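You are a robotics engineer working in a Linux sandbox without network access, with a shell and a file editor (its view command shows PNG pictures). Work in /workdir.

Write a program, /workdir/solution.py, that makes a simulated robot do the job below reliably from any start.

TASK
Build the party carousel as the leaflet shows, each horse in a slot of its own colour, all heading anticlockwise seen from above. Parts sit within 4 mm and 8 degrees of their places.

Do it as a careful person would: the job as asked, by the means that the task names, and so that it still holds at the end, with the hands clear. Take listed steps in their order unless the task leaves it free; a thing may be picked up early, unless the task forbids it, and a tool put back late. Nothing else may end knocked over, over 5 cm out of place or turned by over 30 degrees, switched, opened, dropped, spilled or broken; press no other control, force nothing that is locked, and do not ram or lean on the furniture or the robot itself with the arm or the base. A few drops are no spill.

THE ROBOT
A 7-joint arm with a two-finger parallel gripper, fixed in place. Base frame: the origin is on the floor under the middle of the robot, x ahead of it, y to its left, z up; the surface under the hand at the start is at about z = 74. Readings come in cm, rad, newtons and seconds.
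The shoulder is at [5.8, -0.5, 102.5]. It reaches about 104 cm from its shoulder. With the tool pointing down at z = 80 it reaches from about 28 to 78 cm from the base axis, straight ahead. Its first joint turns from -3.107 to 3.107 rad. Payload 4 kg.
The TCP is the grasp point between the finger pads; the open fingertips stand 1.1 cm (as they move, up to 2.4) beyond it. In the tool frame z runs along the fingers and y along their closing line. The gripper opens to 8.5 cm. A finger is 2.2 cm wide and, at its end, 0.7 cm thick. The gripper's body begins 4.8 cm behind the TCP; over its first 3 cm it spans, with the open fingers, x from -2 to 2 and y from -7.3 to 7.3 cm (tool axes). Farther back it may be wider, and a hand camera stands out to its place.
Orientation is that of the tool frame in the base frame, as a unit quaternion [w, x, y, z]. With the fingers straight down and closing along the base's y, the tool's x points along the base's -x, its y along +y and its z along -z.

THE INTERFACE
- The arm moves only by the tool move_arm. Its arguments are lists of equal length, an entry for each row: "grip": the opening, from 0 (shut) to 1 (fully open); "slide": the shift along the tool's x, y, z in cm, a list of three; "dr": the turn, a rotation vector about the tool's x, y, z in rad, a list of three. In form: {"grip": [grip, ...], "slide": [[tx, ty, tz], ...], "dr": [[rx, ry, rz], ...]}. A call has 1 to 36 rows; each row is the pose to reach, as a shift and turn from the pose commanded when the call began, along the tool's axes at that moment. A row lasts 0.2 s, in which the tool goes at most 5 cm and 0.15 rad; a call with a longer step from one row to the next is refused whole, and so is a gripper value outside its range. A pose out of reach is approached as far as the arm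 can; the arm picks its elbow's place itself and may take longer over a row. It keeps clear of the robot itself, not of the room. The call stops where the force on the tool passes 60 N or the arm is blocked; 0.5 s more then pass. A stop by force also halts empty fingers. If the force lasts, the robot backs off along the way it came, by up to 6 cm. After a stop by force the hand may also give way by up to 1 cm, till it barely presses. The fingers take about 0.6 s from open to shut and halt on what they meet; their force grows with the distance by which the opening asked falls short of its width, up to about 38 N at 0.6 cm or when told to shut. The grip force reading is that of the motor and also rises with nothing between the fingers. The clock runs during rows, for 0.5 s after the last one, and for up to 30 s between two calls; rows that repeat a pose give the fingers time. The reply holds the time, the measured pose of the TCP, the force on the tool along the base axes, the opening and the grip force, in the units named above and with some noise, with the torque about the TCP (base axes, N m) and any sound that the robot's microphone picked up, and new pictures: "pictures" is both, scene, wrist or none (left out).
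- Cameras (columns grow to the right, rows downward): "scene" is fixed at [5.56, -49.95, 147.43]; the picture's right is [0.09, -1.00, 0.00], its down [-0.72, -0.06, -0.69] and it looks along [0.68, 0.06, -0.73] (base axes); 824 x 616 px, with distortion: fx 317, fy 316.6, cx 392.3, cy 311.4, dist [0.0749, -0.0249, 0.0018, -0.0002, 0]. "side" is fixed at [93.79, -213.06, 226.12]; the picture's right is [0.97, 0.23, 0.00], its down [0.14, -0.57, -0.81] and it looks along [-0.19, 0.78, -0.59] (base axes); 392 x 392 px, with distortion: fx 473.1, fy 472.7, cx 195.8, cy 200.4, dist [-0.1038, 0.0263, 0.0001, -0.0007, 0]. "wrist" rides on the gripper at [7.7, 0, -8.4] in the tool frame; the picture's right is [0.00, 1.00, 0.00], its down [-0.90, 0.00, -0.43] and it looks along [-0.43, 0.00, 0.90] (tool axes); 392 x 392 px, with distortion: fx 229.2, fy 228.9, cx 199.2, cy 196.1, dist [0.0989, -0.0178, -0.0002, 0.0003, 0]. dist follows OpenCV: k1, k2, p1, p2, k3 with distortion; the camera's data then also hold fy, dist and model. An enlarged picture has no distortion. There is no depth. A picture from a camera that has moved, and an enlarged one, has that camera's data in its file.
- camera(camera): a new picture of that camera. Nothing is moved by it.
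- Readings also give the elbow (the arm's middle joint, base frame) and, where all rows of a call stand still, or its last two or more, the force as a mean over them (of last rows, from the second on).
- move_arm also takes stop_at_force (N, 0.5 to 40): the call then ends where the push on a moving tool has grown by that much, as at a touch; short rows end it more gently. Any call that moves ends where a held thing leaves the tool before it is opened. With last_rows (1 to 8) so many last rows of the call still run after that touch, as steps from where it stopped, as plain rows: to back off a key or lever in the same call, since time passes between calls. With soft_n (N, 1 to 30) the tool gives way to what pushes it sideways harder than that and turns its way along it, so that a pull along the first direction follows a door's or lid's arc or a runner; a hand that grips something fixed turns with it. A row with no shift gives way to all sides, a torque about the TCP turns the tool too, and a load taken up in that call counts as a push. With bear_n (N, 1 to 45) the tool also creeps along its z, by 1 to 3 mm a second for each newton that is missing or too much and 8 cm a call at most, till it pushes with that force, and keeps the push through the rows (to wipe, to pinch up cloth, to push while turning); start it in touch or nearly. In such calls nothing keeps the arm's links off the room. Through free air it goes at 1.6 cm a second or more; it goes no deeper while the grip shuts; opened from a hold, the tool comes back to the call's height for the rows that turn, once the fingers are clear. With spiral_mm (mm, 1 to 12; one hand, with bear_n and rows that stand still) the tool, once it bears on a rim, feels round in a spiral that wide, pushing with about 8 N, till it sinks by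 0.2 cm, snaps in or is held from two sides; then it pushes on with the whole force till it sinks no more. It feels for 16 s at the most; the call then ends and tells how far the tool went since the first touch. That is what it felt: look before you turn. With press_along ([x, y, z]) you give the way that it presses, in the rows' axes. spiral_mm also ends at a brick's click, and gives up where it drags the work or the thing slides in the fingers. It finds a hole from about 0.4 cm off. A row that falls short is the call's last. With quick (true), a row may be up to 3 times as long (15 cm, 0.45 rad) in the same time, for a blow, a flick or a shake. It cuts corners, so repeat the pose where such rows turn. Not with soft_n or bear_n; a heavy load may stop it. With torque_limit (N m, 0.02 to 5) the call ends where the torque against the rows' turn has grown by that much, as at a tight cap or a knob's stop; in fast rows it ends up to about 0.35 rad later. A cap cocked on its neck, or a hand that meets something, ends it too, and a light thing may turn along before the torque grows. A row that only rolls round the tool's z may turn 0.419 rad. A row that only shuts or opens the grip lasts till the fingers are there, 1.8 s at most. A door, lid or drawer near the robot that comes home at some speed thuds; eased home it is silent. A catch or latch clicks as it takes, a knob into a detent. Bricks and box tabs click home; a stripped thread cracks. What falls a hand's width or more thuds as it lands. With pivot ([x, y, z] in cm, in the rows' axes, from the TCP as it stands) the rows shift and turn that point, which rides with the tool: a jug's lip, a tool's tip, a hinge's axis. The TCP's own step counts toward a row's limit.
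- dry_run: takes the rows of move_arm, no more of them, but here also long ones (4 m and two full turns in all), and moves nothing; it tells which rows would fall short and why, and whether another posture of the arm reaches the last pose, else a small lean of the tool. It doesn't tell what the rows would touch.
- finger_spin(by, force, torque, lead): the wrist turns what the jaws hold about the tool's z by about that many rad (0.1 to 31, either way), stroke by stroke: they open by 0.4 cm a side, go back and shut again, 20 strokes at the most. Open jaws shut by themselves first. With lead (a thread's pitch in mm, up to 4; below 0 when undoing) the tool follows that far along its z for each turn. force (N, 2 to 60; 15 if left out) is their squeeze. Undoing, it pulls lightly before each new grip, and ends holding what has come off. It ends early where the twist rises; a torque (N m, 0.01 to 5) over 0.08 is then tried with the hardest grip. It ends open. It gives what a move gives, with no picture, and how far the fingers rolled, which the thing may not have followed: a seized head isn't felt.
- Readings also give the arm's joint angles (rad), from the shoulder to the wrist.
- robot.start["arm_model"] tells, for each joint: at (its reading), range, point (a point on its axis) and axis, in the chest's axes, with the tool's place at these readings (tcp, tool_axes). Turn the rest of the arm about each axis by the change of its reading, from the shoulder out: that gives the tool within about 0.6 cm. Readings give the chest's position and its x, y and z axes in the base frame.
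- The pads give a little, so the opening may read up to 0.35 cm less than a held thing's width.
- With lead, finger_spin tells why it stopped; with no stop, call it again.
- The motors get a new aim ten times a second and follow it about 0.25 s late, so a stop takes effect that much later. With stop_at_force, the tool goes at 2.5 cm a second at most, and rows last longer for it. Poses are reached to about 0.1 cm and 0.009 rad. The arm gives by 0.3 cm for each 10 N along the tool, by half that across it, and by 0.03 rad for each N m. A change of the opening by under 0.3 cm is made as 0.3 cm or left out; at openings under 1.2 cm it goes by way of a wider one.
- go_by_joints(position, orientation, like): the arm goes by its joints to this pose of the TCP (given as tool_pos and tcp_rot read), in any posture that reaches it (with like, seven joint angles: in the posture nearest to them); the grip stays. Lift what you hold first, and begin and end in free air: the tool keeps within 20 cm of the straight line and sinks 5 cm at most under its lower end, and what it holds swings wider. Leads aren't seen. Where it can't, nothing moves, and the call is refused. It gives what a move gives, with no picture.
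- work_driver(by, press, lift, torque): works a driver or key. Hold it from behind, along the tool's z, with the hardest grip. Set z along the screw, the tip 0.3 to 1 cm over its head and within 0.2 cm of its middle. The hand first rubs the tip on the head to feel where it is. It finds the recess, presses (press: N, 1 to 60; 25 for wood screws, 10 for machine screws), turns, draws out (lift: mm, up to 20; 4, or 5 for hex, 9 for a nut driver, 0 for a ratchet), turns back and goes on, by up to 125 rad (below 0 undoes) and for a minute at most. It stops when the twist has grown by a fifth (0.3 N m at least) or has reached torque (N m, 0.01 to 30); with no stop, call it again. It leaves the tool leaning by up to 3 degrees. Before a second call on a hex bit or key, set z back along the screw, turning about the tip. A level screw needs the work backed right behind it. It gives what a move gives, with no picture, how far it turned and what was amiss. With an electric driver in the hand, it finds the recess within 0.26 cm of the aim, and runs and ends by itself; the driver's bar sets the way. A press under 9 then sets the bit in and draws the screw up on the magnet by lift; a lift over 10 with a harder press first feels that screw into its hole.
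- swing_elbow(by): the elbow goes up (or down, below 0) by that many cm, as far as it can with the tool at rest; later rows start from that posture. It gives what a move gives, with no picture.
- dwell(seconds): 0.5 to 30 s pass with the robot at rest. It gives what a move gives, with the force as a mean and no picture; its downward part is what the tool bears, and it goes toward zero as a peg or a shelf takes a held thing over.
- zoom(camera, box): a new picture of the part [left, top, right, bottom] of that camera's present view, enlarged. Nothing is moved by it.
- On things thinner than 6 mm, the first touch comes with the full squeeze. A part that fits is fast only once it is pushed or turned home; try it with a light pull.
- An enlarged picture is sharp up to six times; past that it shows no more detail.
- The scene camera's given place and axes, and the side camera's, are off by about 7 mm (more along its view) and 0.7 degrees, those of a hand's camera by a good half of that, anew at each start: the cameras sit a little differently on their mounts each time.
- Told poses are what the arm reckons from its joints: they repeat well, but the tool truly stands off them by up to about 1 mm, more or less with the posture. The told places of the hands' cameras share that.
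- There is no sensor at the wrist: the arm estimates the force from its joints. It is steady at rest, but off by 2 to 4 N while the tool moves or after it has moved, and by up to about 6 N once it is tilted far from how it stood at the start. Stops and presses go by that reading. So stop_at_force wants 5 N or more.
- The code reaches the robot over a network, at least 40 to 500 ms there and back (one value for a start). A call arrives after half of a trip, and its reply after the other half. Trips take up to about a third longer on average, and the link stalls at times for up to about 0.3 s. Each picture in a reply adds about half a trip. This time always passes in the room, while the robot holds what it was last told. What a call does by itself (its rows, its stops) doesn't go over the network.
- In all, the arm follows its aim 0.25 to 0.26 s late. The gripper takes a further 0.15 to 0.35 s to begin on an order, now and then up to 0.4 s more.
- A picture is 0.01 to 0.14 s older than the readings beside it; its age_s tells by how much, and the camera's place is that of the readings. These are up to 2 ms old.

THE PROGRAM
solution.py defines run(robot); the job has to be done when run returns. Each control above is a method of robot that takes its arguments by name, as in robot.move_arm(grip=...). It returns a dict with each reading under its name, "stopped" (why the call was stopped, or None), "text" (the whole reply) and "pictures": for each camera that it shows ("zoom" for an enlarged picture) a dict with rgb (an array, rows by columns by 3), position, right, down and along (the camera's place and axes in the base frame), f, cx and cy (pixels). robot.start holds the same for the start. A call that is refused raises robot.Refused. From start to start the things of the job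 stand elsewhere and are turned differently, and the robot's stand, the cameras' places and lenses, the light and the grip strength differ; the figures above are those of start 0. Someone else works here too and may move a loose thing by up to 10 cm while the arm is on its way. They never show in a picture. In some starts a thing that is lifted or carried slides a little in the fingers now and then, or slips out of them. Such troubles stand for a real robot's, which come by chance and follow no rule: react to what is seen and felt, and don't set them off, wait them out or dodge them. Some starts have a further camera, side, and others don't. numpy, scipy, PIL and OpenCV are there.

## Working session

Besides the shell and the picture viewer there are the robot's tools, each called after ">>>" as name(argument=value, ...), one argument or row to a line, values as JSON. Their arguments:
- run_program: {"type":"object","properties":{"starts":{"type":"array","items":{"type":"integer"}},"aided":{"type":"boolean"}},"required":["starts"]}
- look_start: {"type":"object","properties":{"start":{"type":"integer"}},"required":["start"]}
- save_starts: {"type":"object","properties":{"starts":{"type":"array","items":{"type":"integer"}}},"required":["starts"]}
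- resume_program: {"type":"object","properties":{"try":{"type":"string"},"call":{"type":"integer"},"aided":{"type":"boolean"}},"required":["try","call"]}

Start 0 reads:
t: 0.0
tool_pos: [42.98, 16.21, 108.91]
tcp_rot: [-0.001, 0.0, 1.0, 0.0]
force: [0.0, 0.0, 0.0]
ft_torque: [0.0, 0.0, 0.0]
opening: 8.51
finger_force: 0.1
joint angles: [-0.325, 0.398, -1.096, 1.443, 0.353, 1.513, 2.382]
elbow: [20.69, -5.9, 141.5]
chest position: [0.0, 0.01, 102.48]
chest axes: [[1.0, 0.0004, 0.0], [-0.0004, 1.0, 0.0], [0.0, 0.0, 1.0]]
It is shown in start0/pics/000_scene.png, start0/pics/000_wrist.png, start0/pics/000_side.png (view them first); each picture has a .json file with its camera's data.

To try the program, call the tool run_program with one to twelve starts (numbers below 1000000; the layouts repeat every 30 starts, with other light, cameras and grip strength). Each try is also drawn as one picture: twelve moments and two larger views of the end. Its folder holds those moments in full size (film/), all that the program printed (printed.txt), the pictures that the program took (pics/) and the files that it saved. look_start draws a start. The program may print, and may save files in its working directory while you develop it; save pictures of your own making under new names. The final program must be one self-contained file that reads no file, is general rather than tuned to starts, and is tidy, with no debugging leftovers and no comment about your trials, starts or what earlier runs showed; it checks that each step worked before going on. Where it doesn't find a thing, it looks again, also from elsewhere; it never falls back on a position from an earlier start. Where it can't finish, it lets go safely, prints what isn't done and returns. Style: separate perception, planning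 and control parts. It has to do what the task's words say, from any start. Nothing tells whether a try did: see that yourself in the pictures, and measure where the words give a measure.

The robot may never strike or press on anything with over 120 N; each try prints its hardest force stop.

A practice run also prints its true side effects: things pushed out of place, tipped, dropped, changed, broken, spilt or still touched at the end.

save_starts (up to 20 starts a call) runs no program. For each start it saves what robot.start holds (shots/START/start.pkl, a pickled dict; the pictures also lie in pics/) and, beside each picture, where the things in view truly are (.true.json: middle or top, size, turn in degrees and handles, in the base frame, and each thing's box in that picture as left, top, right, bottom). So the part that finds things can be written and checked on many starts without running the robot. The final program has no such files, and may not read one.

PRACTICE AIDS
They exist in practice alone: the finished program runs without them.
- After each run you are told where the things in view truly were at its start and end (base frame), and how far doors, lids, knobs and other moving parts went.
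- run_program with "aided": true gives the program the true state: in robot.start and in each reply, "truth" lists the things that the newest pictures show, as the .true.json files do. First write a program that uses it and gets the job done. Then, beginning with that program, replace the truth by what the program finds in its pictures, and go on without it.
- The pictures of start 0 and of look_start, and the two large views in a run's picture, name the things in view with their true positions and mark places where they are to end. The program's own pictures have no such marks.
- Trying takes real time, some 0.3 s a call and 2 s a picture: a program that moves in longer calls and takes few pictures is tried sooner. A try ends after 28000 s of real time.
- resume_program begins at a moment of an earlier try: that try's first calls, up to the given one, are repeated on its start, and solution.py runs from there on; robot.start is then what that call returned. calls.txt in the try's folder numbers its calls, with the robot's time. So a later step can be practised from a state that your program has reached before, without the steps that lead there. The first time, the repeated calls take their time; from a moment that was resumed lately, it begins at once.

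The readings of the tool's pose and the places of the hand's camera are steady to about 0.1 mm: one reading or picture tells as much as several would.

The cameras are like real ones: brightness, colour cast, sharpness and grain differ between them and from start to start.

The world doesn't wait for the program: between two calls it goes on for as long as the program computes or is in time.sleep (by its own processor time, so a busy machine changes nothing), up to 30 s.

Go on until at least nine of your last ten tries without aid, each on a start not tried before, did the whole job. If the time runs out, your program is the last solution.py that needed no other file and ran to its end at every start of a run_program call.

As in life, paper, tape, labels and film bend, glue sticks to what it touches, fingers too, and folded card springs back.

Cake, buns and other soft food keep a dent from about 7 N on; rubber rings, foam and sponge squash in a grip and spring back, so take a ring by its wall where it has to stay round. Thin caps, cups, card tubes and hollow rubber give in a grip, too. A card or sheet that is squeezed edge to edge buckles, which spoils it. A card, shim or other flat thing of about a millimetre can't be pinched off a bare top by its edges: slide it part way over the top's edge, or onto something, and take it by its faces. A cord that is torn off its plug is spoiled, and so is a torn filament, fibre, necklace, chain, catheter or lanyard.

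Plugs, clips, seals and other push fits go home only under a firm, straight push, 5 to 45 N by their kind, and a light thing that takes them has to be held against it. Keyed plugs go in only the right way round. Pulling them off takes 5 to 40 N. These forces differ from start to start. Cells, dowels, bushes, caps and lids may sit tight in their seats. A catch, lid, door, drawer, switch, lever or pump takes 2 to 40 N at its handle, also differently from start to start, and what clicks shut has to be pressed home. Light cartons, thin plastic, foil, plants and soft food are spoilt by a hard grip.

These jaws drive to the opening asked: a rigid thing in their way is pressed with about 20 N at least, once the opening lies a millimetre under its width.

```bash
cd /workdir; ls -laR . | head -50; cat start0/pics/*.json; nproc; free -g
```

```text
.:
total 16
drwxr-xr-x  4 agent agent 4096 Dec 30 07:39 .
drwxr-xr-x 22 root  root  4096 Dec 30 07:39 ..
drwxr-xr-x  2 agent agent 4096 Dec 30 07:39 pics
drwxr-xr-x  3 agent agent 4096 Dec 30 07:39 start0

./pics:
total 8
drwxr-xr-x 2 agent agent 4096 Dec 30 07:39 .
drwxr-xr-x 4 agent agent 4096 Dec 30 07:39 ..

./start0:
total 12
drwxr-xr-x 3 agent agent 4096 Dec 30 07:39 .
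drwxr-xr-x 4 agent agent 4096 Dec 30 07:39 ..
drwxr-xr-x 2 agent agent 4096 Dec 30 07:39 pics

./start0/pics:
total 1184
drwxr-xr-x 2 agent agent   4096 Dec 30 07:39 .
drwxr-xr-x 3 agent agent   4096 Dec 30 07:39 ..
-rw-r--r-- 1 agent agent    272 Jan  1  1970 000_scene.json
-rw-r--r-- 1 agent agent 717016 Jan  1  1970 000_scene.png
-rw-r--r-- 1 agent agent    272 Jan  1  1970 000_side.json
-rw-r--r-- 1 agent agent 250265 Jan  1  1970 000_side.png
-rw-r--r-- 1 agent agent    272 Jan  1  1970 000_wrist.json
-rw-r--r-- 1 agent agent 215308 Jan  1  1970 000_wrist.png
{"position": [5.56, -49.95, 147.43], "right": [0.088, -0.9961, 0.0], "down": [-0.724, -0.064, -0.6868], "along": [0.6842, 0.0604, -0.7268], "f": 317.0, "cx": 392.3, "cy": 311.4, "fy": 316.6, "dist": [0.0749, -0.0249, 0.0018, -0.0002, 0], "model": "radial", "age_s": 0.049}{"position": [93.79, -213.06, 226.12], "right": [0.973, 0.231, 0.0], "down": [0.1365, -0.575, -0.8067], "along": [-0.1863, 0.7848, -0.591], "f": 473.1, "cx": 195.8, "cy": 200.4, "fy": 472.7, "dist": [-0.1038, 0.0263, 0.0001, -0.0007, 0], "model": "radial", "age_s": 0.031}{"position": [35.3, 16.23, 117.39], "right": [-0.0017, 1.0, -0.0005], "down": [0.9035, 0.0017, 0.4285], "along": [0.4285, 0.0003, -0.9035], "f": 229.2, "cx": 199.2, "cy": 196.1, "fy": 228.9, "dist": [0.0989, -0.0178, -0.0002, 0.0003, 0], "model": "radial", "age_s": 0.029}2
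               total        used        free      shared  buff/cache   available
Mem:               3           0           3           0           0           3
Swap:              0           0           0
```

View /workdir/start0/pics/000_scene.png

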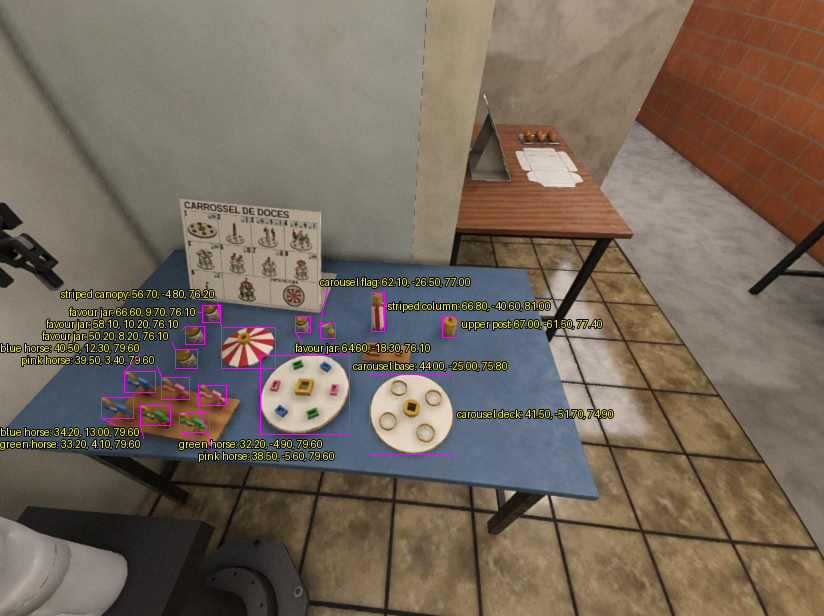

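View /workdir/start0/pics/000_wrist.png

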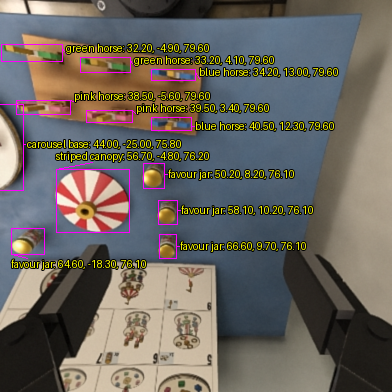

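View /workdir/start0/pics/000_side.png

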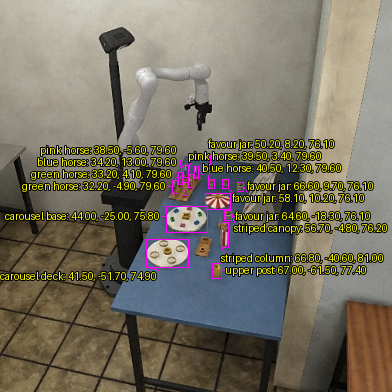

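```bash
cd /workdir; cat > solution.py <<'E'
import numpy as np, pickle
from PIL import Image
def run(robot):
    print({k:(v if k not in('pictures',) else list(v)) for k,v in robot.start.items()})
    for i,b in enumerate([[170,190,330,320],[178,195,255,270],[245,200,325,275],[180,245,260,315],[245,245,325,318],[90,350,250,450],[255,345,355,440],[360,365,460,460],[340,280,470,375],[170,295,345,375]]):
        r=robot.zoom(camera='scene',box=b)
        print(r['text'], r['pictures']['zoom']['rgb'].shape)
E
python3 -V; python3 -c "import cv2,scipy,numpy;print(cv2.__version__,scipy.__version__,numpy.__version__)"; pip list 2>/dev/null
```

```text
Python 3.13.15
4.12.0 1.16.1 2.3.5
```

>>> run_program(
  starts=[0],
  aided=true,
)

```text
start 0: the program ran to its end; ended at 1 s after 10 calls; force stops 0; side effects: none; picture: runs/001_start0/film.png
truly, at the start (base frame, cm): carousel base middle [44.0, -25.0, 75.8], turned -90.0 degrees; pink horse middle [39.5, 3.4, 79.6], turned -96.0 degrees; blue horse middle [34.2, 13.0, 79.6], turned -96.0 degrees; green horse middle [32.2, -4.9, 79.6], turned -96.0 degrees; pink horse middle [38.5, -5.6, 79.6], turned -96.0 degrees; blue horse middle [40.5, 12.3, 79.6], turned -96.0 degrees; green horse middle [33.2, 4.1, 79.6], turned -96.0 degrees; striped column middle [66.8, -40.6, 81.0], turned -111.0 degrees; carousel deck middle [41.5, -51.7, 74.9], turned -12.0 degrees; favour jar middle [66.6, 9.7, 76.1], turned -79.0 degrees; favour jar middle [50.2, 8.2, 76.1], turned -167.0 degrees; favour jar middle [64.6, -18.3, 76.1], turned -119.0 degrees; favour jar middle [58.1, 10.2, 76.1], turned 172.0 degrees; upper post middle [67.0, -61.5, 77.4], turned -114.0 degrees; striped canopy middle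 [56.7, -4.8, 76.2], turned 92.0 degrees; carousel flag middle [62.1, -26.5, 77.0], turned 104.0 degrees
truly, at the end (base frame, cm): carousel base middle [44.0, -25.0, 75.8], turned -90.0 degrees; pink horse middle [39.5, 3.4, 79.6], turned -96.0 degrees; blue horse middle [34.2, 13.0, 79.6], turned -96.0 degrees; green horse middle [32.2, -4.9, 79.6], turned -96.0 degrees; pink horse middle [38.5, -5.6, 79.6], turned -96.0 degrees; blue horse middle [40.5, 12.3, 79.6], turned -96.0 degrees; green horse middle [33.2, 4.1, 79.6], turned -96.0 degrees; striped column middle [66.8, -40.6, 81.0], turned -111.0 degrees; carousel deck middle [41.5, -51.7, 74.9], turned -12.0 degrees; favour jar middle [66.6, 9.7, 76.1], turned -79.0 degrees; favour jar middle [50.2, 8.2, 76.1], turned -167.0 degrees; favour jar middle [64.6, -18.3, 76.1], turned -119.0 degrees; favour jar middle [58.1, 10.2, 76.1], turned 172.0 degrees; upper post middle [67.0, -61.5, 77.4], turned -114.0 degrees; striped canopy middle [56.7, -4.8, 76.2], turned 92.0 degrees; carousel flag middle [62.1, -26.5, 77.0], turned 104.0 degrees
_z': [74.0, 88.0]}, {'name': 'carousel deck', 'centre': [41.5, -51.7, 74.9], 'size': [19.5, 19.5, 1.9], 'yaw': -12.0, 'tilt': 0, 'foot_top_z': [74.0, 75.9]}, {'name': 'favour jar', 'centre': [66.6, 9.7, 76.1], 'size': [3.4, 3.4, 4.2], 'yaw': -79.0, 'tilt': 0, 'foot_top_z': [74.0, 78.2]}, {'name': 'favour jar', 'centre': [50.2, 8.2, 76.1], 'size': [3.4, 3.4, 4.2], 'yaw': -167.0, 'tilt': 0, 'foot_top_z': [74.0, 78.2]}, {'name': 'favour jar', 'centre': [64.6, -18.3, 76.1], 'size': [3.4, 3.4, 4.2], 'yaw': -119.0, 'tilt': 0, 'foot_top_z': [74.0, 78.2]}, {'name': 'favour jar', 'centre': [58.1, 10.2, 76.1], 'size': [3.4, 3.4, 4.2], 'yaw': 172.0, 'tilt': 0, 'foot_top_z': [74.0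, 78.2]}, {'name': 'upper post', 'centre': [67.0, -61.5, 77.4], 'size': [3.6, 3.6, 6.9], 'yaw': -114.0, 'tilt': 0, 'foot_top_z': [74.0, 80.9]}, {'name': 'striped canopy', 'centre': [56.7, -4.8, 76.2], 'size': [13.8, 13.8, 4.4], 'yaw': 92.0, 'tilt': 0, 'foot_top_z': [74.0, 78.4]}, {'name': 'carousel flag', 'centre': [62.1, -26.5, 77.0], 'size': [3.6, 1.8, 6.0], 'yaw': 104.0, 'tilt': 0, 'foot_top_z': [74.0, 80.0]}], 'pictures': ['scene', 'wrist', 'side'], 'arm_model': {'at': [-0.32481, 0.39846, -1.09694, 1.44356, 0.35273, 1.5132, 2.3822], 'range': [[-3.05433, 3.05433], [-2.19911, 2.19911], [-3.05433, 3.05433], [0.03491, 2.53073], [-3.05433, 3.05433], [-2.04204, 2.04204], [-3.05433, 3.05433]], 'point': [[6.0, 0.0, -12.84], [5.83, -0.51, 0.0], [13.36, -3.72, 19.39], [20.69, -5.88, 39.0], [35.38, 8.89, 38.0], [43.03, 16.19, 37.38], [43.0, 16.19, 20.63]], 'axis': [[0.0, 0.0, 1.0], [0.3192, 0.9477, 0.0], [-0.3677, 0.1238, -0.9217], [-0.6315, 0.6943, 0.3452], [-0.7238, -0.6875, 0.0586], [-0.6887, 0.725, 0.0003], [0.001, 0.0005, 1.0]], 'slides': [False, False, False, False, False, False, False], 'tcp': [42.99, 16.19, 6.43], 'tool_axes': [[-1.0, -0.0004, 0.001], [-0.0004, 1.0, -0.0005], [-0.001, -0.0005, -1.0]]}}
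4.76 times; it has an f, cx and cy of its own (613, 824, 3)
8.29 times; it has an f, cx and cy of its own (613, 824, 3)
8.24 times; it has an f, cx and cy of its own (613, 824, 3)
8.87 times; it has an f, cx and cy of its own (613, 824, 3)
8.43 times; it has an f, cx and cy of its own (613, 824, 3)
5.48 times; it has an f, cx and cy of its own (613, 824, 3)
6.53 times; it has an f, cx and cy of its own (613, 824, 3)
6.60 times; it has an f, cx and cy of its own (613, 824, 3)
6.36 times; it has an f, cx and cy of its own (613, 824, 3)
4.88 times; it has an f, cx and cy of its own (613, 824, 3)
```

>>> save_starts(
  starts=[0,1,2,3,4,5,6,7,8,9,10,11,12,13,14,15,16,17,18,19],
)

```text
shots/0: start.pkl, pics/000_scene.true.json, pics/000_wrist.true.json, pics/000_side.true.json
shots/1: start.pkl, pics/000_scene.true.json, pics/000_wrist.true.json
shots/2: start.pkl, pics/000_scene.true.json, pics/000_wrist.true.json, pics/000_side.true.json
shots/3: start.pkl, pics/000_scene.true.json, pics/000_wrist.true.json, pics/000_side.true.json
shots/4: start.pkl, pics/000_scene.true.json, pics/000_wrist.true.json, pics/000_side.true.json
shots/5: start.pkl, pics/000_scene.true.json, pics/000_wrist.true.json, pics/000_side.true.json
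shots/6: start.pkl, pics/000_scene.true.json, pics/000_wrist.true.json, pics/000_side.true.json
shots/7: start.pkl, pics/000_scene.true.json, pics/000_wrist.true.json, pics/000_side.true.json
shots/8: start.pkl, pics/000_scene.true.json, pics/000_wrist.true.json, pics/000_side.true.json
shots/9: start.pkl, pics/000_scene.true.json, pics/000_wrist.true.json, pics/000_side.true.json
shots/10: start.pkl, pics/000_scene.true.json, pics/000_wrist.true.json, pics/000_side.true.json
shots/11: start.pkl, pics/000_scene.true.json, pics/000_wrist.true.json, pics/000_side.true.json
shots/12: start.pkl, pics/000_scene.true.json, pics/000_wrist.true.json
shots/13: start.pkl, pics/000_scene.true.json, pics/000_wrist.true.json
shots/14: start.pkl, pics/000_scene.true.json, pics/000_wrist.true.json
shots/15: start.pkl, pics/000_scene.true.json, pics/000_wrist.true.json, pics/000_side.true.json
shots/16: start.pkl, pics/000_scene.true.json, pics/000_wrist.true.json
shots/17: start.pkl, pics/000_scene.true.json, pics/000_wrist.true.json
shots/18: start.pkl, pics/000_scene.true.json, pics/000_wrist.true.json, pics/000_side.true.json
shots/19: start.pkl, pics/000_scene.true.json, pics/000_wrist.true.json, pics/000_side.true.json
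```

```bash
cd /workdir; ls -R runs/001_start0; cat runs/001_start0/printed.txt | head -c 5000; echo; cat shots/0/pics/000_scene.true.json; cat runs/001_start0/calls.txt
```

```text
runs/001_start0:
calls.txt
film
film.png
pics
printed.txt
solution.py

runs/001_start0/film:
00_0s.png
01_0s.png
02_0s.png
03_0s.png
04_0s.png
05_0s.png
06_1s.png
07_1s.png
08_1s.png
09_1s.png
10_1s.png
11_1s.png

runs/001_start0/pics:
000_scene.json
000_scene.png
000_side.json
000_side.png
000_wrist.json
000_wrist.png
001_zoom.json
001_zoom.png
002_zoom.json
002_zoom.png
003_zoom.json
003_zoom.png
004_zoom.json
004_zoom.png
005_zoom.json
005_zoom.png
006_zoom.json
006_zoom.png
007_zoom.json
007_zoom.png
008_zoom.json
008_zoom.png
009_zoom.json
009_zoom.png
010_zoom.json
010_zoom.png
{'stopped': None, 'text': 't: 0.0\ntool_pos: [42.98, 16.21, 108.91]\ntcp_rot: [-0.001, 0.0, 1.0, 0.0]\nforce: [0.0, 0.0, 0.0]\nft_torque: [0.0, 0.0, 0.0]\nopening: 8.51\nfinger_force: 0.1\njoint angles: [-0.325, 0.398, -1.096, 1.443, 0.353, 1.513, 2.382]\nelbow: [20.69, -5.9, 141.5]\nchest position: [0.0, 0.01, 102.48]\nchest axes: [[1.0, 0.0004, 0.0], [-0.0004, 1.0, 0.0], [0.0, 0.0, 1.0]]', 't': 0.0, 'tool_pos': [42.98, 16.21, 108.91], 'tcp_rot': [-0.001, 0.0, 1.0, 0.0], 'force': [0.0, 0.0, 0.0], 'ft_torque': [0.0, 0.0, 0.0], 'opening': 8.51, 'finger_force': 0.1, 'joint angles': [-0.325, 0.398, -1.096, 1.443, 0.353, 1.513, 2.382], 'elbow': [20.69, -5.9, 141.5], 'chest position': [0.0, 0.01, 102.48], 'chest axes': [[1.0, 0.0004, 0.0], [-0.0004, 1.0, 0.0], [0.0, 0.0, 1.0]], 'truth': [{'name': 'carousel base', 'centre': [44.0, -25.0, 75.8], 'size': [21.0, 21.0, 3.5], 'yaw': -90.0, 'tilt': 0, 'foot_top_z': [74.0, 77.5]}, {'name': 'pink horse', 'centre': [39.5, 3.4, 79.6], 'size': [5.9, 0.6, 9.2], 'yaw': -96.0, 'tilt':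 0, 'foot_top_z': [75.0, 84.2]}, {'name': 'blue horse', 'centre': [34.2, 13.0, 79.6], 'size': [5.9, 0.6, 9.2], 'yaw': -96.0, 'tilt': 0, 'foot_top_z': [75.0, 84.2]}, {'name': 'green horse', 'centre': [32.2, -4.9, 79.6], 'size': [5.9, 0.6, 9.2], 'yaw': -96.0, 'tilt': 0, 'foot_top_z': [75.0, 84.2]}, {'name': 'pink horse', 'centre': [38.5, -5.6, 79.6], 'size': [5.9, 0.6, 9.2], 'yaw': -96.0, 'tilt': 0, 'foot_top_z': [75.0, 84.2]}, {'name': 'blue horse', 'centre': [40.5, 12.3, 79.6], 'size': [5.9, 0.6, 9.2], 'yaw': -96.0, 'tilt': 0, 'foot_top_z': [75.0, 84.2]}, {'name': 'green horse', 'centre': [33.2, 4.1, 79.6], 'size': [5.9, 0.6, 9.2], 'yaw': -96.0, 'tilt': 0, 'foot_top_z': [75.0, 84.2]}, {'name': 'striped column', 'centre': [66.8, -40.6, 81.0], 'size': [3.6, 3.6, 14.0], 'yaw': -111.0, 'tilt': 0, 'foot_top_z': [74.0, 88.0]}, {'name': 'carousel deck', 'centre': [41.5, -51.7, 74.9], 'size': [19.5, 19.5, 1.9], 'yaw': -12.0, 'tilt': 0, 'foot_top_z': [74.0, 75.9]}, {'name': 'favour jar', 'centre': [66.6, 9.7, 76.1], 'size': [3.4, 3.4, 4.2], 'yaw': -79.0, 'tilt': 0, 'foot_top_z': [74.0, 78.2]}, {'name': 'favour jar', 'centre': [50.2, 8.2, 76.1], 'size': [3.4, 3.4, 4.2], 'yaw': -167.0, 'tilt': 0, 'foot_top_z': [74.0, 78.2]}, {'name': 'favour jar', 'centre': [64.6, -18.3, 76.1], 'size': [3.4, 3.4, 4.2], 'yaw': -119.0, 'tilt': 0, 'foot_top_z': [74.0, 78.2]}, {'name': 'favour jar', 'centre': [58.1, 10.2, 76.1], 'size': [3.4, 3.4, 4.2], 'yaw': 172.0, 'tilt': 0, 'foot_top_z': [74.0, 78.2]}, {'name': 'upper post', 'centre': [67.0, -61.5, 77.4], 'size': [3.6, 3.6, 6.9], 'yaw': -114.0, 'tilt': 0, 'foot_top_z': [74.0, 80.9]}, {'name': 'striped canopy', 'centre': [56.7, -4.8, 76.2], 'size': [13.8, 13.8, 4.4], 'yaw': 92.0, 'tilt': 0, 'foot_top_z': [74.0, 78.4]}, {'name': 'carousel flag', 'centre':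 [62.1, -26.5, 77.0], 'size': [3.6, 1.8, 6.0], 'yaw': 104.0, 'tilt': 0, 'foot_top_z': [74.0, 80.0]}], 'pictures': ['scene', 'wrist', 'side'], 'arm_model': {'at': [-0.32481, 0.39846, -1.09694, 1.44356, 0.35273, 1.5132, 2.3822], 'range': [[-3.05433, 3.05433], [-2.19911, 2.19911], [-3.05433, 3.05433], [0.03491, 2.53073], [-3.05433, 3.05433], [-2.04204, 2.04204], [-3.05433, 3.05433]], 'point': [[6.0, 0.0, -12.84], [5.83, -0.51, 0.0], [13.36, -3.72, 19.39], [20.69, -5.88, 39.0], [35.38, 8.89, 38.0], [43.03, 16.19, 37.38], [43.0, 16.19, 20.63]], 'axis': [[0.0, 0.0, 1.0], [0.3192, 0.9477, 0.0], [-0.3677, 0.1238, -0.9217], [-0.6315, 0.6943, 0.3452], [-0.7238, -0.6875, 0.0586], [-0.6887, 0.725, 0.0003], [0.001, 0.0005, 1.0]], 'slides': [False, False, False, False, False, False, False], 'tcp': [42.99, 16.19, 6.43], 'tool_axes': [[-1.0, -0.0004, 0.001], [-0.0004, 1.0, -0.0005], [-0.001, -0.0005, -1.0]]}}
4.76 times; it has an f, cx and cy of its own (613, 824, 3)
8.29 times; it has an f, cx and cy of its own (613, 824, 3)
8.24 times; it has an f, cx and cy of its own (613, 824, 3)
8.87 times; it has an f, cx and cy of its own (613, 824, 3)
8.43 times; it has an f, cx and cy of its own (613, 824, 3)
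5.48 times; it has an f, cx and cy of its own (613, 824, 3)
6.53 times; it has an f, cx and cy of its own (613, 824, 3)
6.60 times; it has an f, cx and cy of its own (613, 824, 3)
6.36 times; it has an f, cx and cy of its own (613, 824, 3)
4.88 times; it has an f, cx and cy of its own (613, 824, 3)

{"time_s": 0.0, "things": [{"name": "carousel base", "centre": [44.0, -25.0, 75.8], "size": [21.0, 21.0, 3.5], "yaw": -90.0, "tilt": 0, "foot_top_z": [74.0, 77.5], "box": [260, 355, 349, 434]}, {"name": "pink horse", "centre": [39.5, 3.4, 79.6], "size": [5.9, 0.6, 9.2], "yaw": -96.0, "tilt": 0, "foot_top_z": [75.0, 84.2], "box": [161, 377, 189, 399]}, {"name": "blue horse", "centre": [34.2, 13.0, 79.6], "size": [5.9, 0.6, 9.2], "yaw": -96.0, "tilt": 0, "foot_top_z": [75.0, 84.2], "box": [101, 397, 133, 418]}, {"name": "green horse", "centre": [32.2, -4.9, 79.6], "size": [5.9, 0.6, 9.2], "yaw": -96.0, "tilt": 0, "foot_top_z": [75.0, 84.2], "box": [179, 412, 209, 432]}, {"name": "pink horse", "centre": [38.5, -5.6, 79.6], "size": [5.9, 0.6, 9.2], "yaw": -96.0, "tilt": 0, "foot_top_z": [75.0, 84.2], "box": [198, 385, 226, 405]}, {"name": "blue horse", "centre": [40.5, 12.3, 79.6], "size": [5.9, 0.6, 9.2], "yaw": -96.0, "tilt": 0, "foot_top_z": [75.0, 84.2], "box": [124, 371, 155, 392]}, {"name": "green horse", "centre": [33.2, 4.1, 79.6], "size": [5.9, 0.6, 9.2], "yaw": -96.0, "tilt": 0, "foot_top_z": [75.0, 84.2], "box": [140, 405, 170, 425]}, {"name": "striped column", "centre": [66.8, -40.6, 81.0], "size": [3.6, 3.6, 14.0], "yaw": -111.0, "tilt": 0, "foot_top_z": [74.0, 88.0], "box": [371, 292, 384, 331]}, {"name": "carousel deck", "centre": [41.5, -51.7, 74.9], "size": [19.5, 19.5, 1.9], "yaw": -12.0, "tilt": 0, "foot_top_z": [74.0, 75.9], "box": [369, 374, 453, 454]}, {"name":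 "favour jar", "centre": [66.6, 9.7, 76.1], "size": [3.4, 3.4, 4.2], "yaw": -79.0, "tilt": 0, "foot_top_z": [74.0, 78.2], "box": [202, 305, 220, 322]}, {"name": "favour jar", "centre": [50.2, 8.2, 76.1], "size": [3.4, 3.4, 4.2], "yaw": -167.0, "tilt": 0, "foot_top_z": [74.0, 78.2], "box": [175, 349, 197, 368]}, {"name": "favour jar", "centre": [64.6, -18.3, 76.1], "size": [3.4, 3.4, 4.2], "yaw": -119.0, "tilt": 0, "foot_top_z": [74.0, 78.2], "box": [295, 316, 310, 332]}, {"name": "favour jar", "centre": [58.1, 10.2, 76.1], "size": [3.4, 3.4, 4.2], "yaw": 172.0, "tilt": 0, "foot_top_z": [74.0, 78.2], "box": [185, 326, 204, 344]}, {"name": "upper post", "centre": [67.0, -61.5, 77.4], "size": [3.6, 3.6, 6.9], "yaw": -114.0, "tilt": 0, "foot_top_z": [74.0, 80.9], "box": [442, 316, 457, 337]}, {"name": "striped canopy", "centre": [56.7, -4.8, 76.2], "size": [13.8, 13.8, 4.4], "yaw": 92.0, "tilt": 0, "foot_top_z": [74.0, 78.4], "box": [221, 327, 275, 368]}, {"name": "carousel flag", "centre": [62.1, -26.5, 77.0], "size": [3.6, 1.8, 6.0], "yaw": 104.0, "tilt": 0, "foot_top_z": [74.0, 80.0], "box": [320, 323, 335, 338]}]}1 0.1 s zoom
2 0.2 s zoom
3 0.3 s zoom
4 0.4 s zoom
5 0.5 s zoom
6 0.6 s zoom
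7 0.7 s zoom
8 0.8 s zoom
9 0.9 s zoom
10 1.1 s zoom
```

View /workdir/runs/001_start0/pics/001_zoom.png

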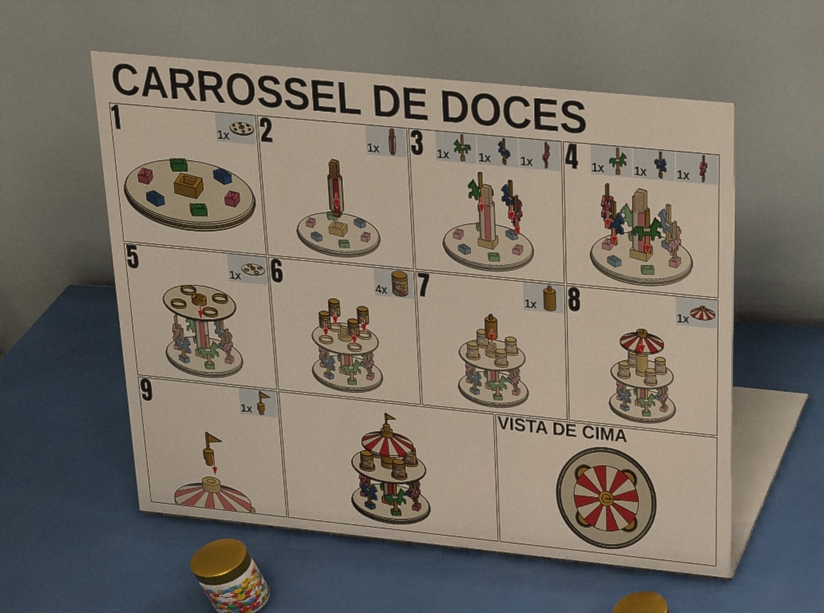

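View /workdir/runs/001_start0/film.png

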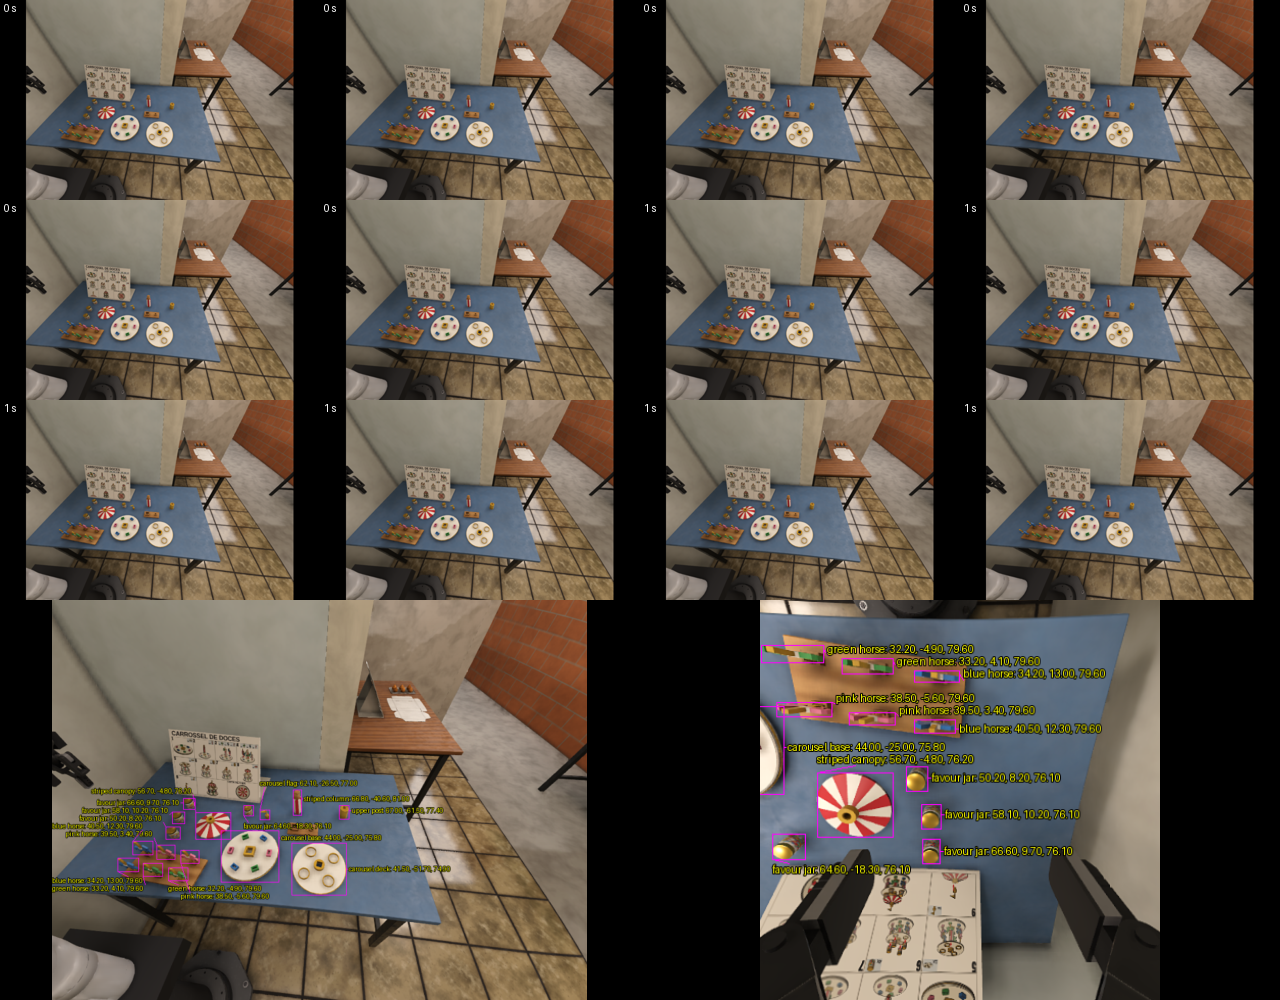

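View /workdir/runs/001_start0/pics/006_zoom.png

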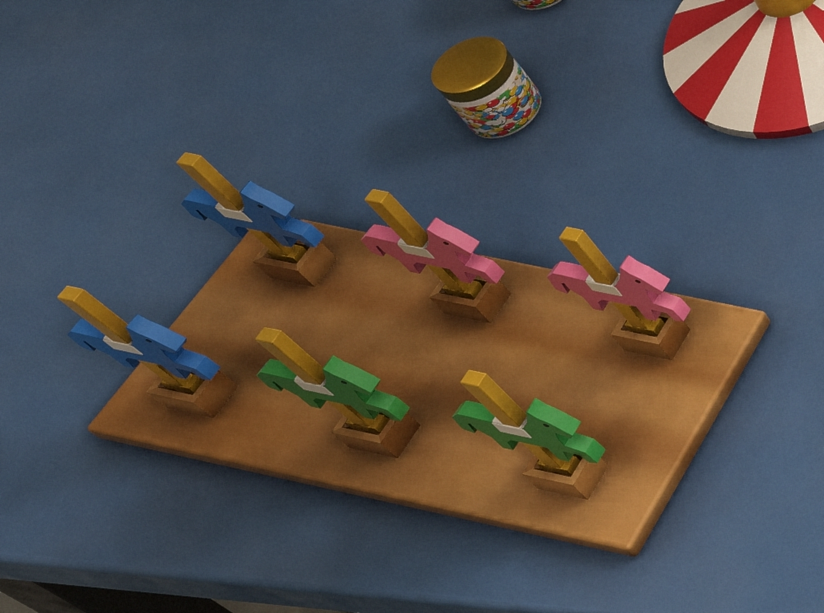

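View /workdir/runs/001_start0/pics/009_zoom.png

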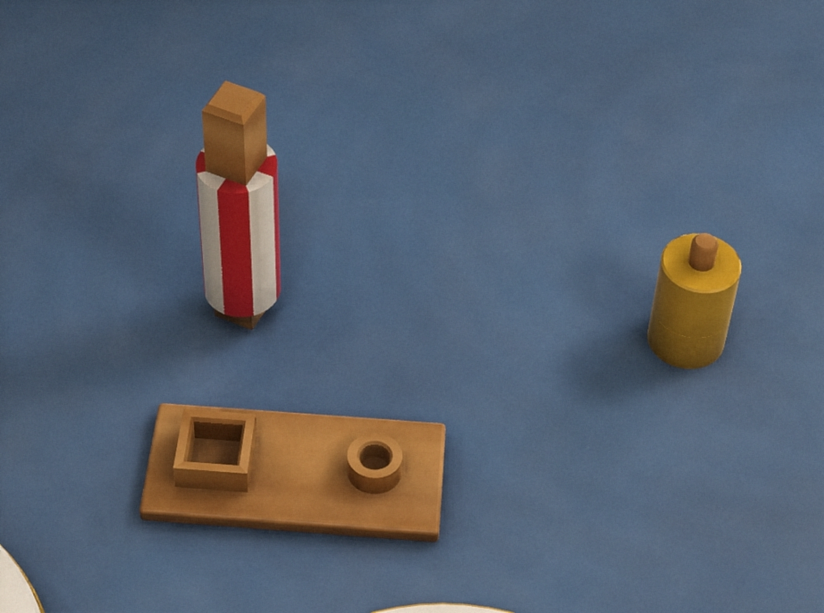

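View /workdir/runs/001_start0/pics/007_zoom.png

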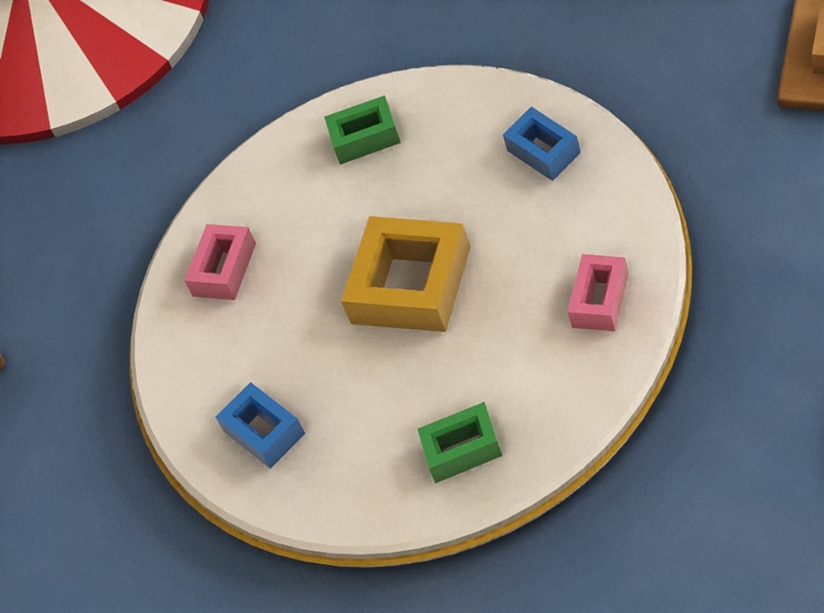

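View /workdir/runs/001_start0/pics/008_zoom.png

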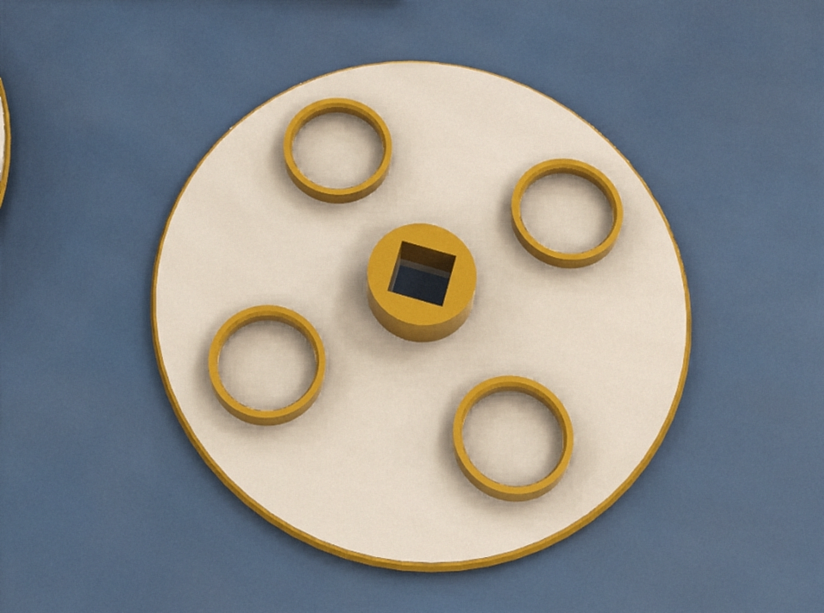

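View /workdir/runs/001_start0/pics/010_zoom.png

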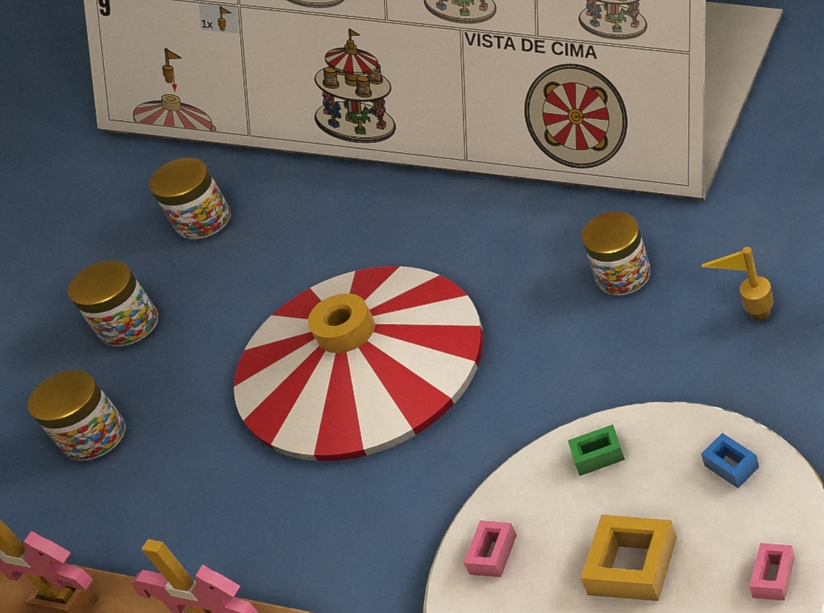

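```bash
cd /workdir; mkdir -p tmp; cat > tmp/m.py <<'E'
import pickle, numpy as np, cv2, json
ims=[]
for s in range(20):
    d=pickle.load(open(f'shots/{s}/start.pkl','rb'))
    p=d['pictures']['scene']
    print(s,d['tool_pos'],d['tcp_rot'],d['chest position'],p['position'],p['along'],p['f'],p['rgb'].shape, d['joint angles'])
    im=cv2.resize(p['rgb'][150:520,0:640],None,fx=0.75,fy=0.75,interpolation=cv2.INTER_AREA)
    cv2.putText(im,str(s),(5,20),0,0.7,(255,255,0),2)
    ims.append(im)
m=np.vstack([np.hstack(ims[i:i+4]) for i in range(0,20,4)])
cv2.imwrite('tmp/a.png',m[...,::-1])
print(d.keys(), d['pictures']['scene'].keys())
E
python3 tmp/m.py
```

```text
0 [42.98, 16.21, 108.91] [-0.001, 0.0, 1.0, 0.0] [0.0, 0.01, 102.48] [  5.56 -49.95 147.43] [ 0.6842  0.0604 -0.7268] 317.0 (616, 824, 3) [-0.325, 0.398, -1.096, 1.443, 0.353, 1.513, 2.382]
1 [27.45, 34.96, 98.74] [0.0, 0.0, 1.0, 0.0] [0.01, -0.01, 102.47] [  5.57 -49.67 131.55] [ 0.7052  0.4053 -0.5817] 342.5 (616, 824, 3) [0.949, 0.302, -0.087, 1.696, 0.028, 1.145, 2.096]
2 [46.96, 27.39, 107.58] [0.001, -0.001, 1.0, 0.001] [0.01, -0.01, 102.48] [ 22.48 -64.5  131.59] [ 0.5859  0.6113 -0.532 ] 425.0 (616, 824, 3) [0.452, 0.45, -0.23, 1.192, 0.101, 1.506, 2.478]
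3 [45.29, 30.08, 103.51] [0.001, 0.0, 1.0, 0.001] [-0.0, -0.02, 102.48] [  5.7  -49.69 129.35] [ 0.6736  0.3064 -0.6726] 353.1 (616, 824, 3) [0.531, 0.468, -0.197, 1.295, 0.089, 1.386, 2.419]
4 [45.15, 8.57, 107.1] [-0.001, 0.0, 1.0, 0.0] [-0.0, 0.01, 102.46] [ 22.1   64.51 131.38] [ 0.1198 -0.5974 -0.793 ] 303.7 (616, 824, 3) [-0.559, 0.424, -1.154, 1.503, 0.387, 1.468, 2.539]
5 [45.49, -8.88, 105.55] [0.0, 0.0, 1.0, 0.0] [0.01, -0.0, 102.48] [ 40.31  64.64 131.36] [ 0.3807 -0.4388 -0.8139] 302.4 (616, 824, 3) [0.197, 0.248, 0.55, 1.571, -0.131, 1.36, -2.777]
6 [35.26, -29.56, 99.68] [0.0, -0.002, 1.0, -0.001] [0.01, -0.0, 102.49] [  5.34 -64.63 129.41] [ 0.4205  0.4563 -0.7842] 398.7 (616, 824, 3) [-0.775, 0.302, 0.024, 1.662, -0.007, 1.178, -2.339]
7 [44.56, 11.36, 104.04] [0.0, 0.0, 1.0, 0.0] [-0.01, -0.01, 102.48] [  4.98  64.57 147.34] [-0.0305 -0.5206 -0.8532] 323.6 (616, 824, 3) [-0.466, 0.433, -1.103, 1.58, 0.393, 1.374, 2.463]
8 [45.59, -6.48, 106.82] [0.001, 0.0, 1.0, 0.0] [-0.0, -0.0, 102.46] [ 22.47  49.64 145.48] [ 0.5809 -0.4407 -0.6843] 404.7 (616, 824, 3) [2.059, -0.766, 1.389, 1.564, 0.759, 1.7, 2.525]
9 [45.65, 5.35, 104.26] [0.0, -0.001, 1.0, 0.0] [-0.01, 0.01, 102.47] [  5.02 -49.51 145.39] [ 0.0202  0.5967 -0.8022] 330.4 (616, 824, 3) [-0.63, 0.431, -1.117, 1.578, 0.393, 1.381, 2.616]
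10 [21.93, 40.44, 103.71] [0.0, 0.0, 1.0, 0.0] [-0.02, -0.0, 102.48] [ 39.83  64.76 145.28] [-0.2032 -0.2842 -0.937 ] 324.6 (616, 824, 3) [1.199, 0.314, 0.009, 1.508, -0.003, 1.318, 1.951]
11 [22.33, 40.15, 107.09] [0.0, 0.0, 1.0, 0.0] [0.01, 0.01, 102.48] [ 40.02  49.69 147.27] [ 0.0224 -0.3785 -0.9253] 375.0 (616, 824, 3) [1.178, 0.297, -0.003, 1.424, 0.002, 1.422, 1.958]
12 [43.54, 8.85, 109.11] [0.0, 0.0, 1.0, 0.0] [0.0, -0.02, 102.47] [ 22.11  64.55 147.36] [ 0.1251 -0.5625 -0.8172] 342.1 (616, 824, 3) [-0.635, 0.428, -1.3, 1.491, 0.412, 1.532, 2.485]
13 [34.55, 31.71, 101.7] [0.0, 0.0, 1.0, 0.0] [-0.01, -0.0, 102.48] [ 39.97  64.73 147.26] [-0.0443 -0.3375 -0.9403] 422.3 (616, 824, 3) [0.833, 0.309, -0.003, 1.583, 0.002, 1.25, 2.306]
14 [36.63, 30.07, 100.23] [0.0, 0.001, 1.0, 0.002] [-0.01, -0.01, 102.47] [ 39.9   64.59 129.35] [-0.112  -0.5046 -0.856 ] 363.9 (616, 824, 3) [0.716, 0.328, -0.075, 1.606, 0.023, 1.208, 2.344]
15 [45.9, 19.88, 107.38] [0.0, 0.001, 1.0, -0.001] [-0.0, -0.01, 102.48] [ 22.27  64.67 129.35] [ 0.3329 -0.4069 -0.8506] 302.4 (616, 824, 3) [0.12, 0.37, -0.51, 1.361, 0.18, 1.457, 2.519]
16 [45.63, -5.89, 107.52] [0.002, -0.001, 1.0, 0.001] [0.01, 0.0, 102.49] [ 22.07  64.49 147.39] [ 0.0783 -0.6274 -0.7748] 359.6 (616, 824, 3) [2.075, -0.766, 1.375, 1.546, 0.759, 1.721, 2.512]
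17 [50.41, 0.1, 105.04] [0.0, 0.0, 1.0, 0.0] [-0.0, 0.01, 102.48] [  5.41 -49.65 131.42] [ 0.5012  0.425  -0.7538] 327.8 (616, 824, 3) [-0.67, 0.559, -1.141, 1.417, 0.504, 1.482, 2.688]
18 [44.9, 9.75, 107.17] [0.001, -0.001, 1.0, -0.001] [-0.01, 0.01, 102.48] [ 40.06  64.62 145.33] [ 0.0683 -0.4688 -0.8806] 333.6 (616, 824, 3) [-0.529, 0.426, -1.161, 1.501, 0.393, 1.47, 2.506]
19 [53.7, -8.13, 100.85] [0.0, 0.0, 1.0, 0.0] [-0.0, 0.01, 102.47] [ 22.35 -49.65 129.4 ] [ 0.4307  0.4267 -0.7952] 346.0 (616, 824, 3) [0.267, 0.501, 0.709, 1.421, -0.326, 1.34, -2.686]
dict_keys(['stopped', 'text', 't', 'tool_pos', 'tcp_rot', 'force', 'ft_torque', 'opening', 'finger_force', 'joint angles', 'elbow', 'chest position', 'chest axes', 'pictures', 'arm_model']) dict_keys(['position', 'right', 'down', 'along', 'f', 'cx', 'cy', 'fy', 'dist', 'model', 'age_s', 'rgb'])
```

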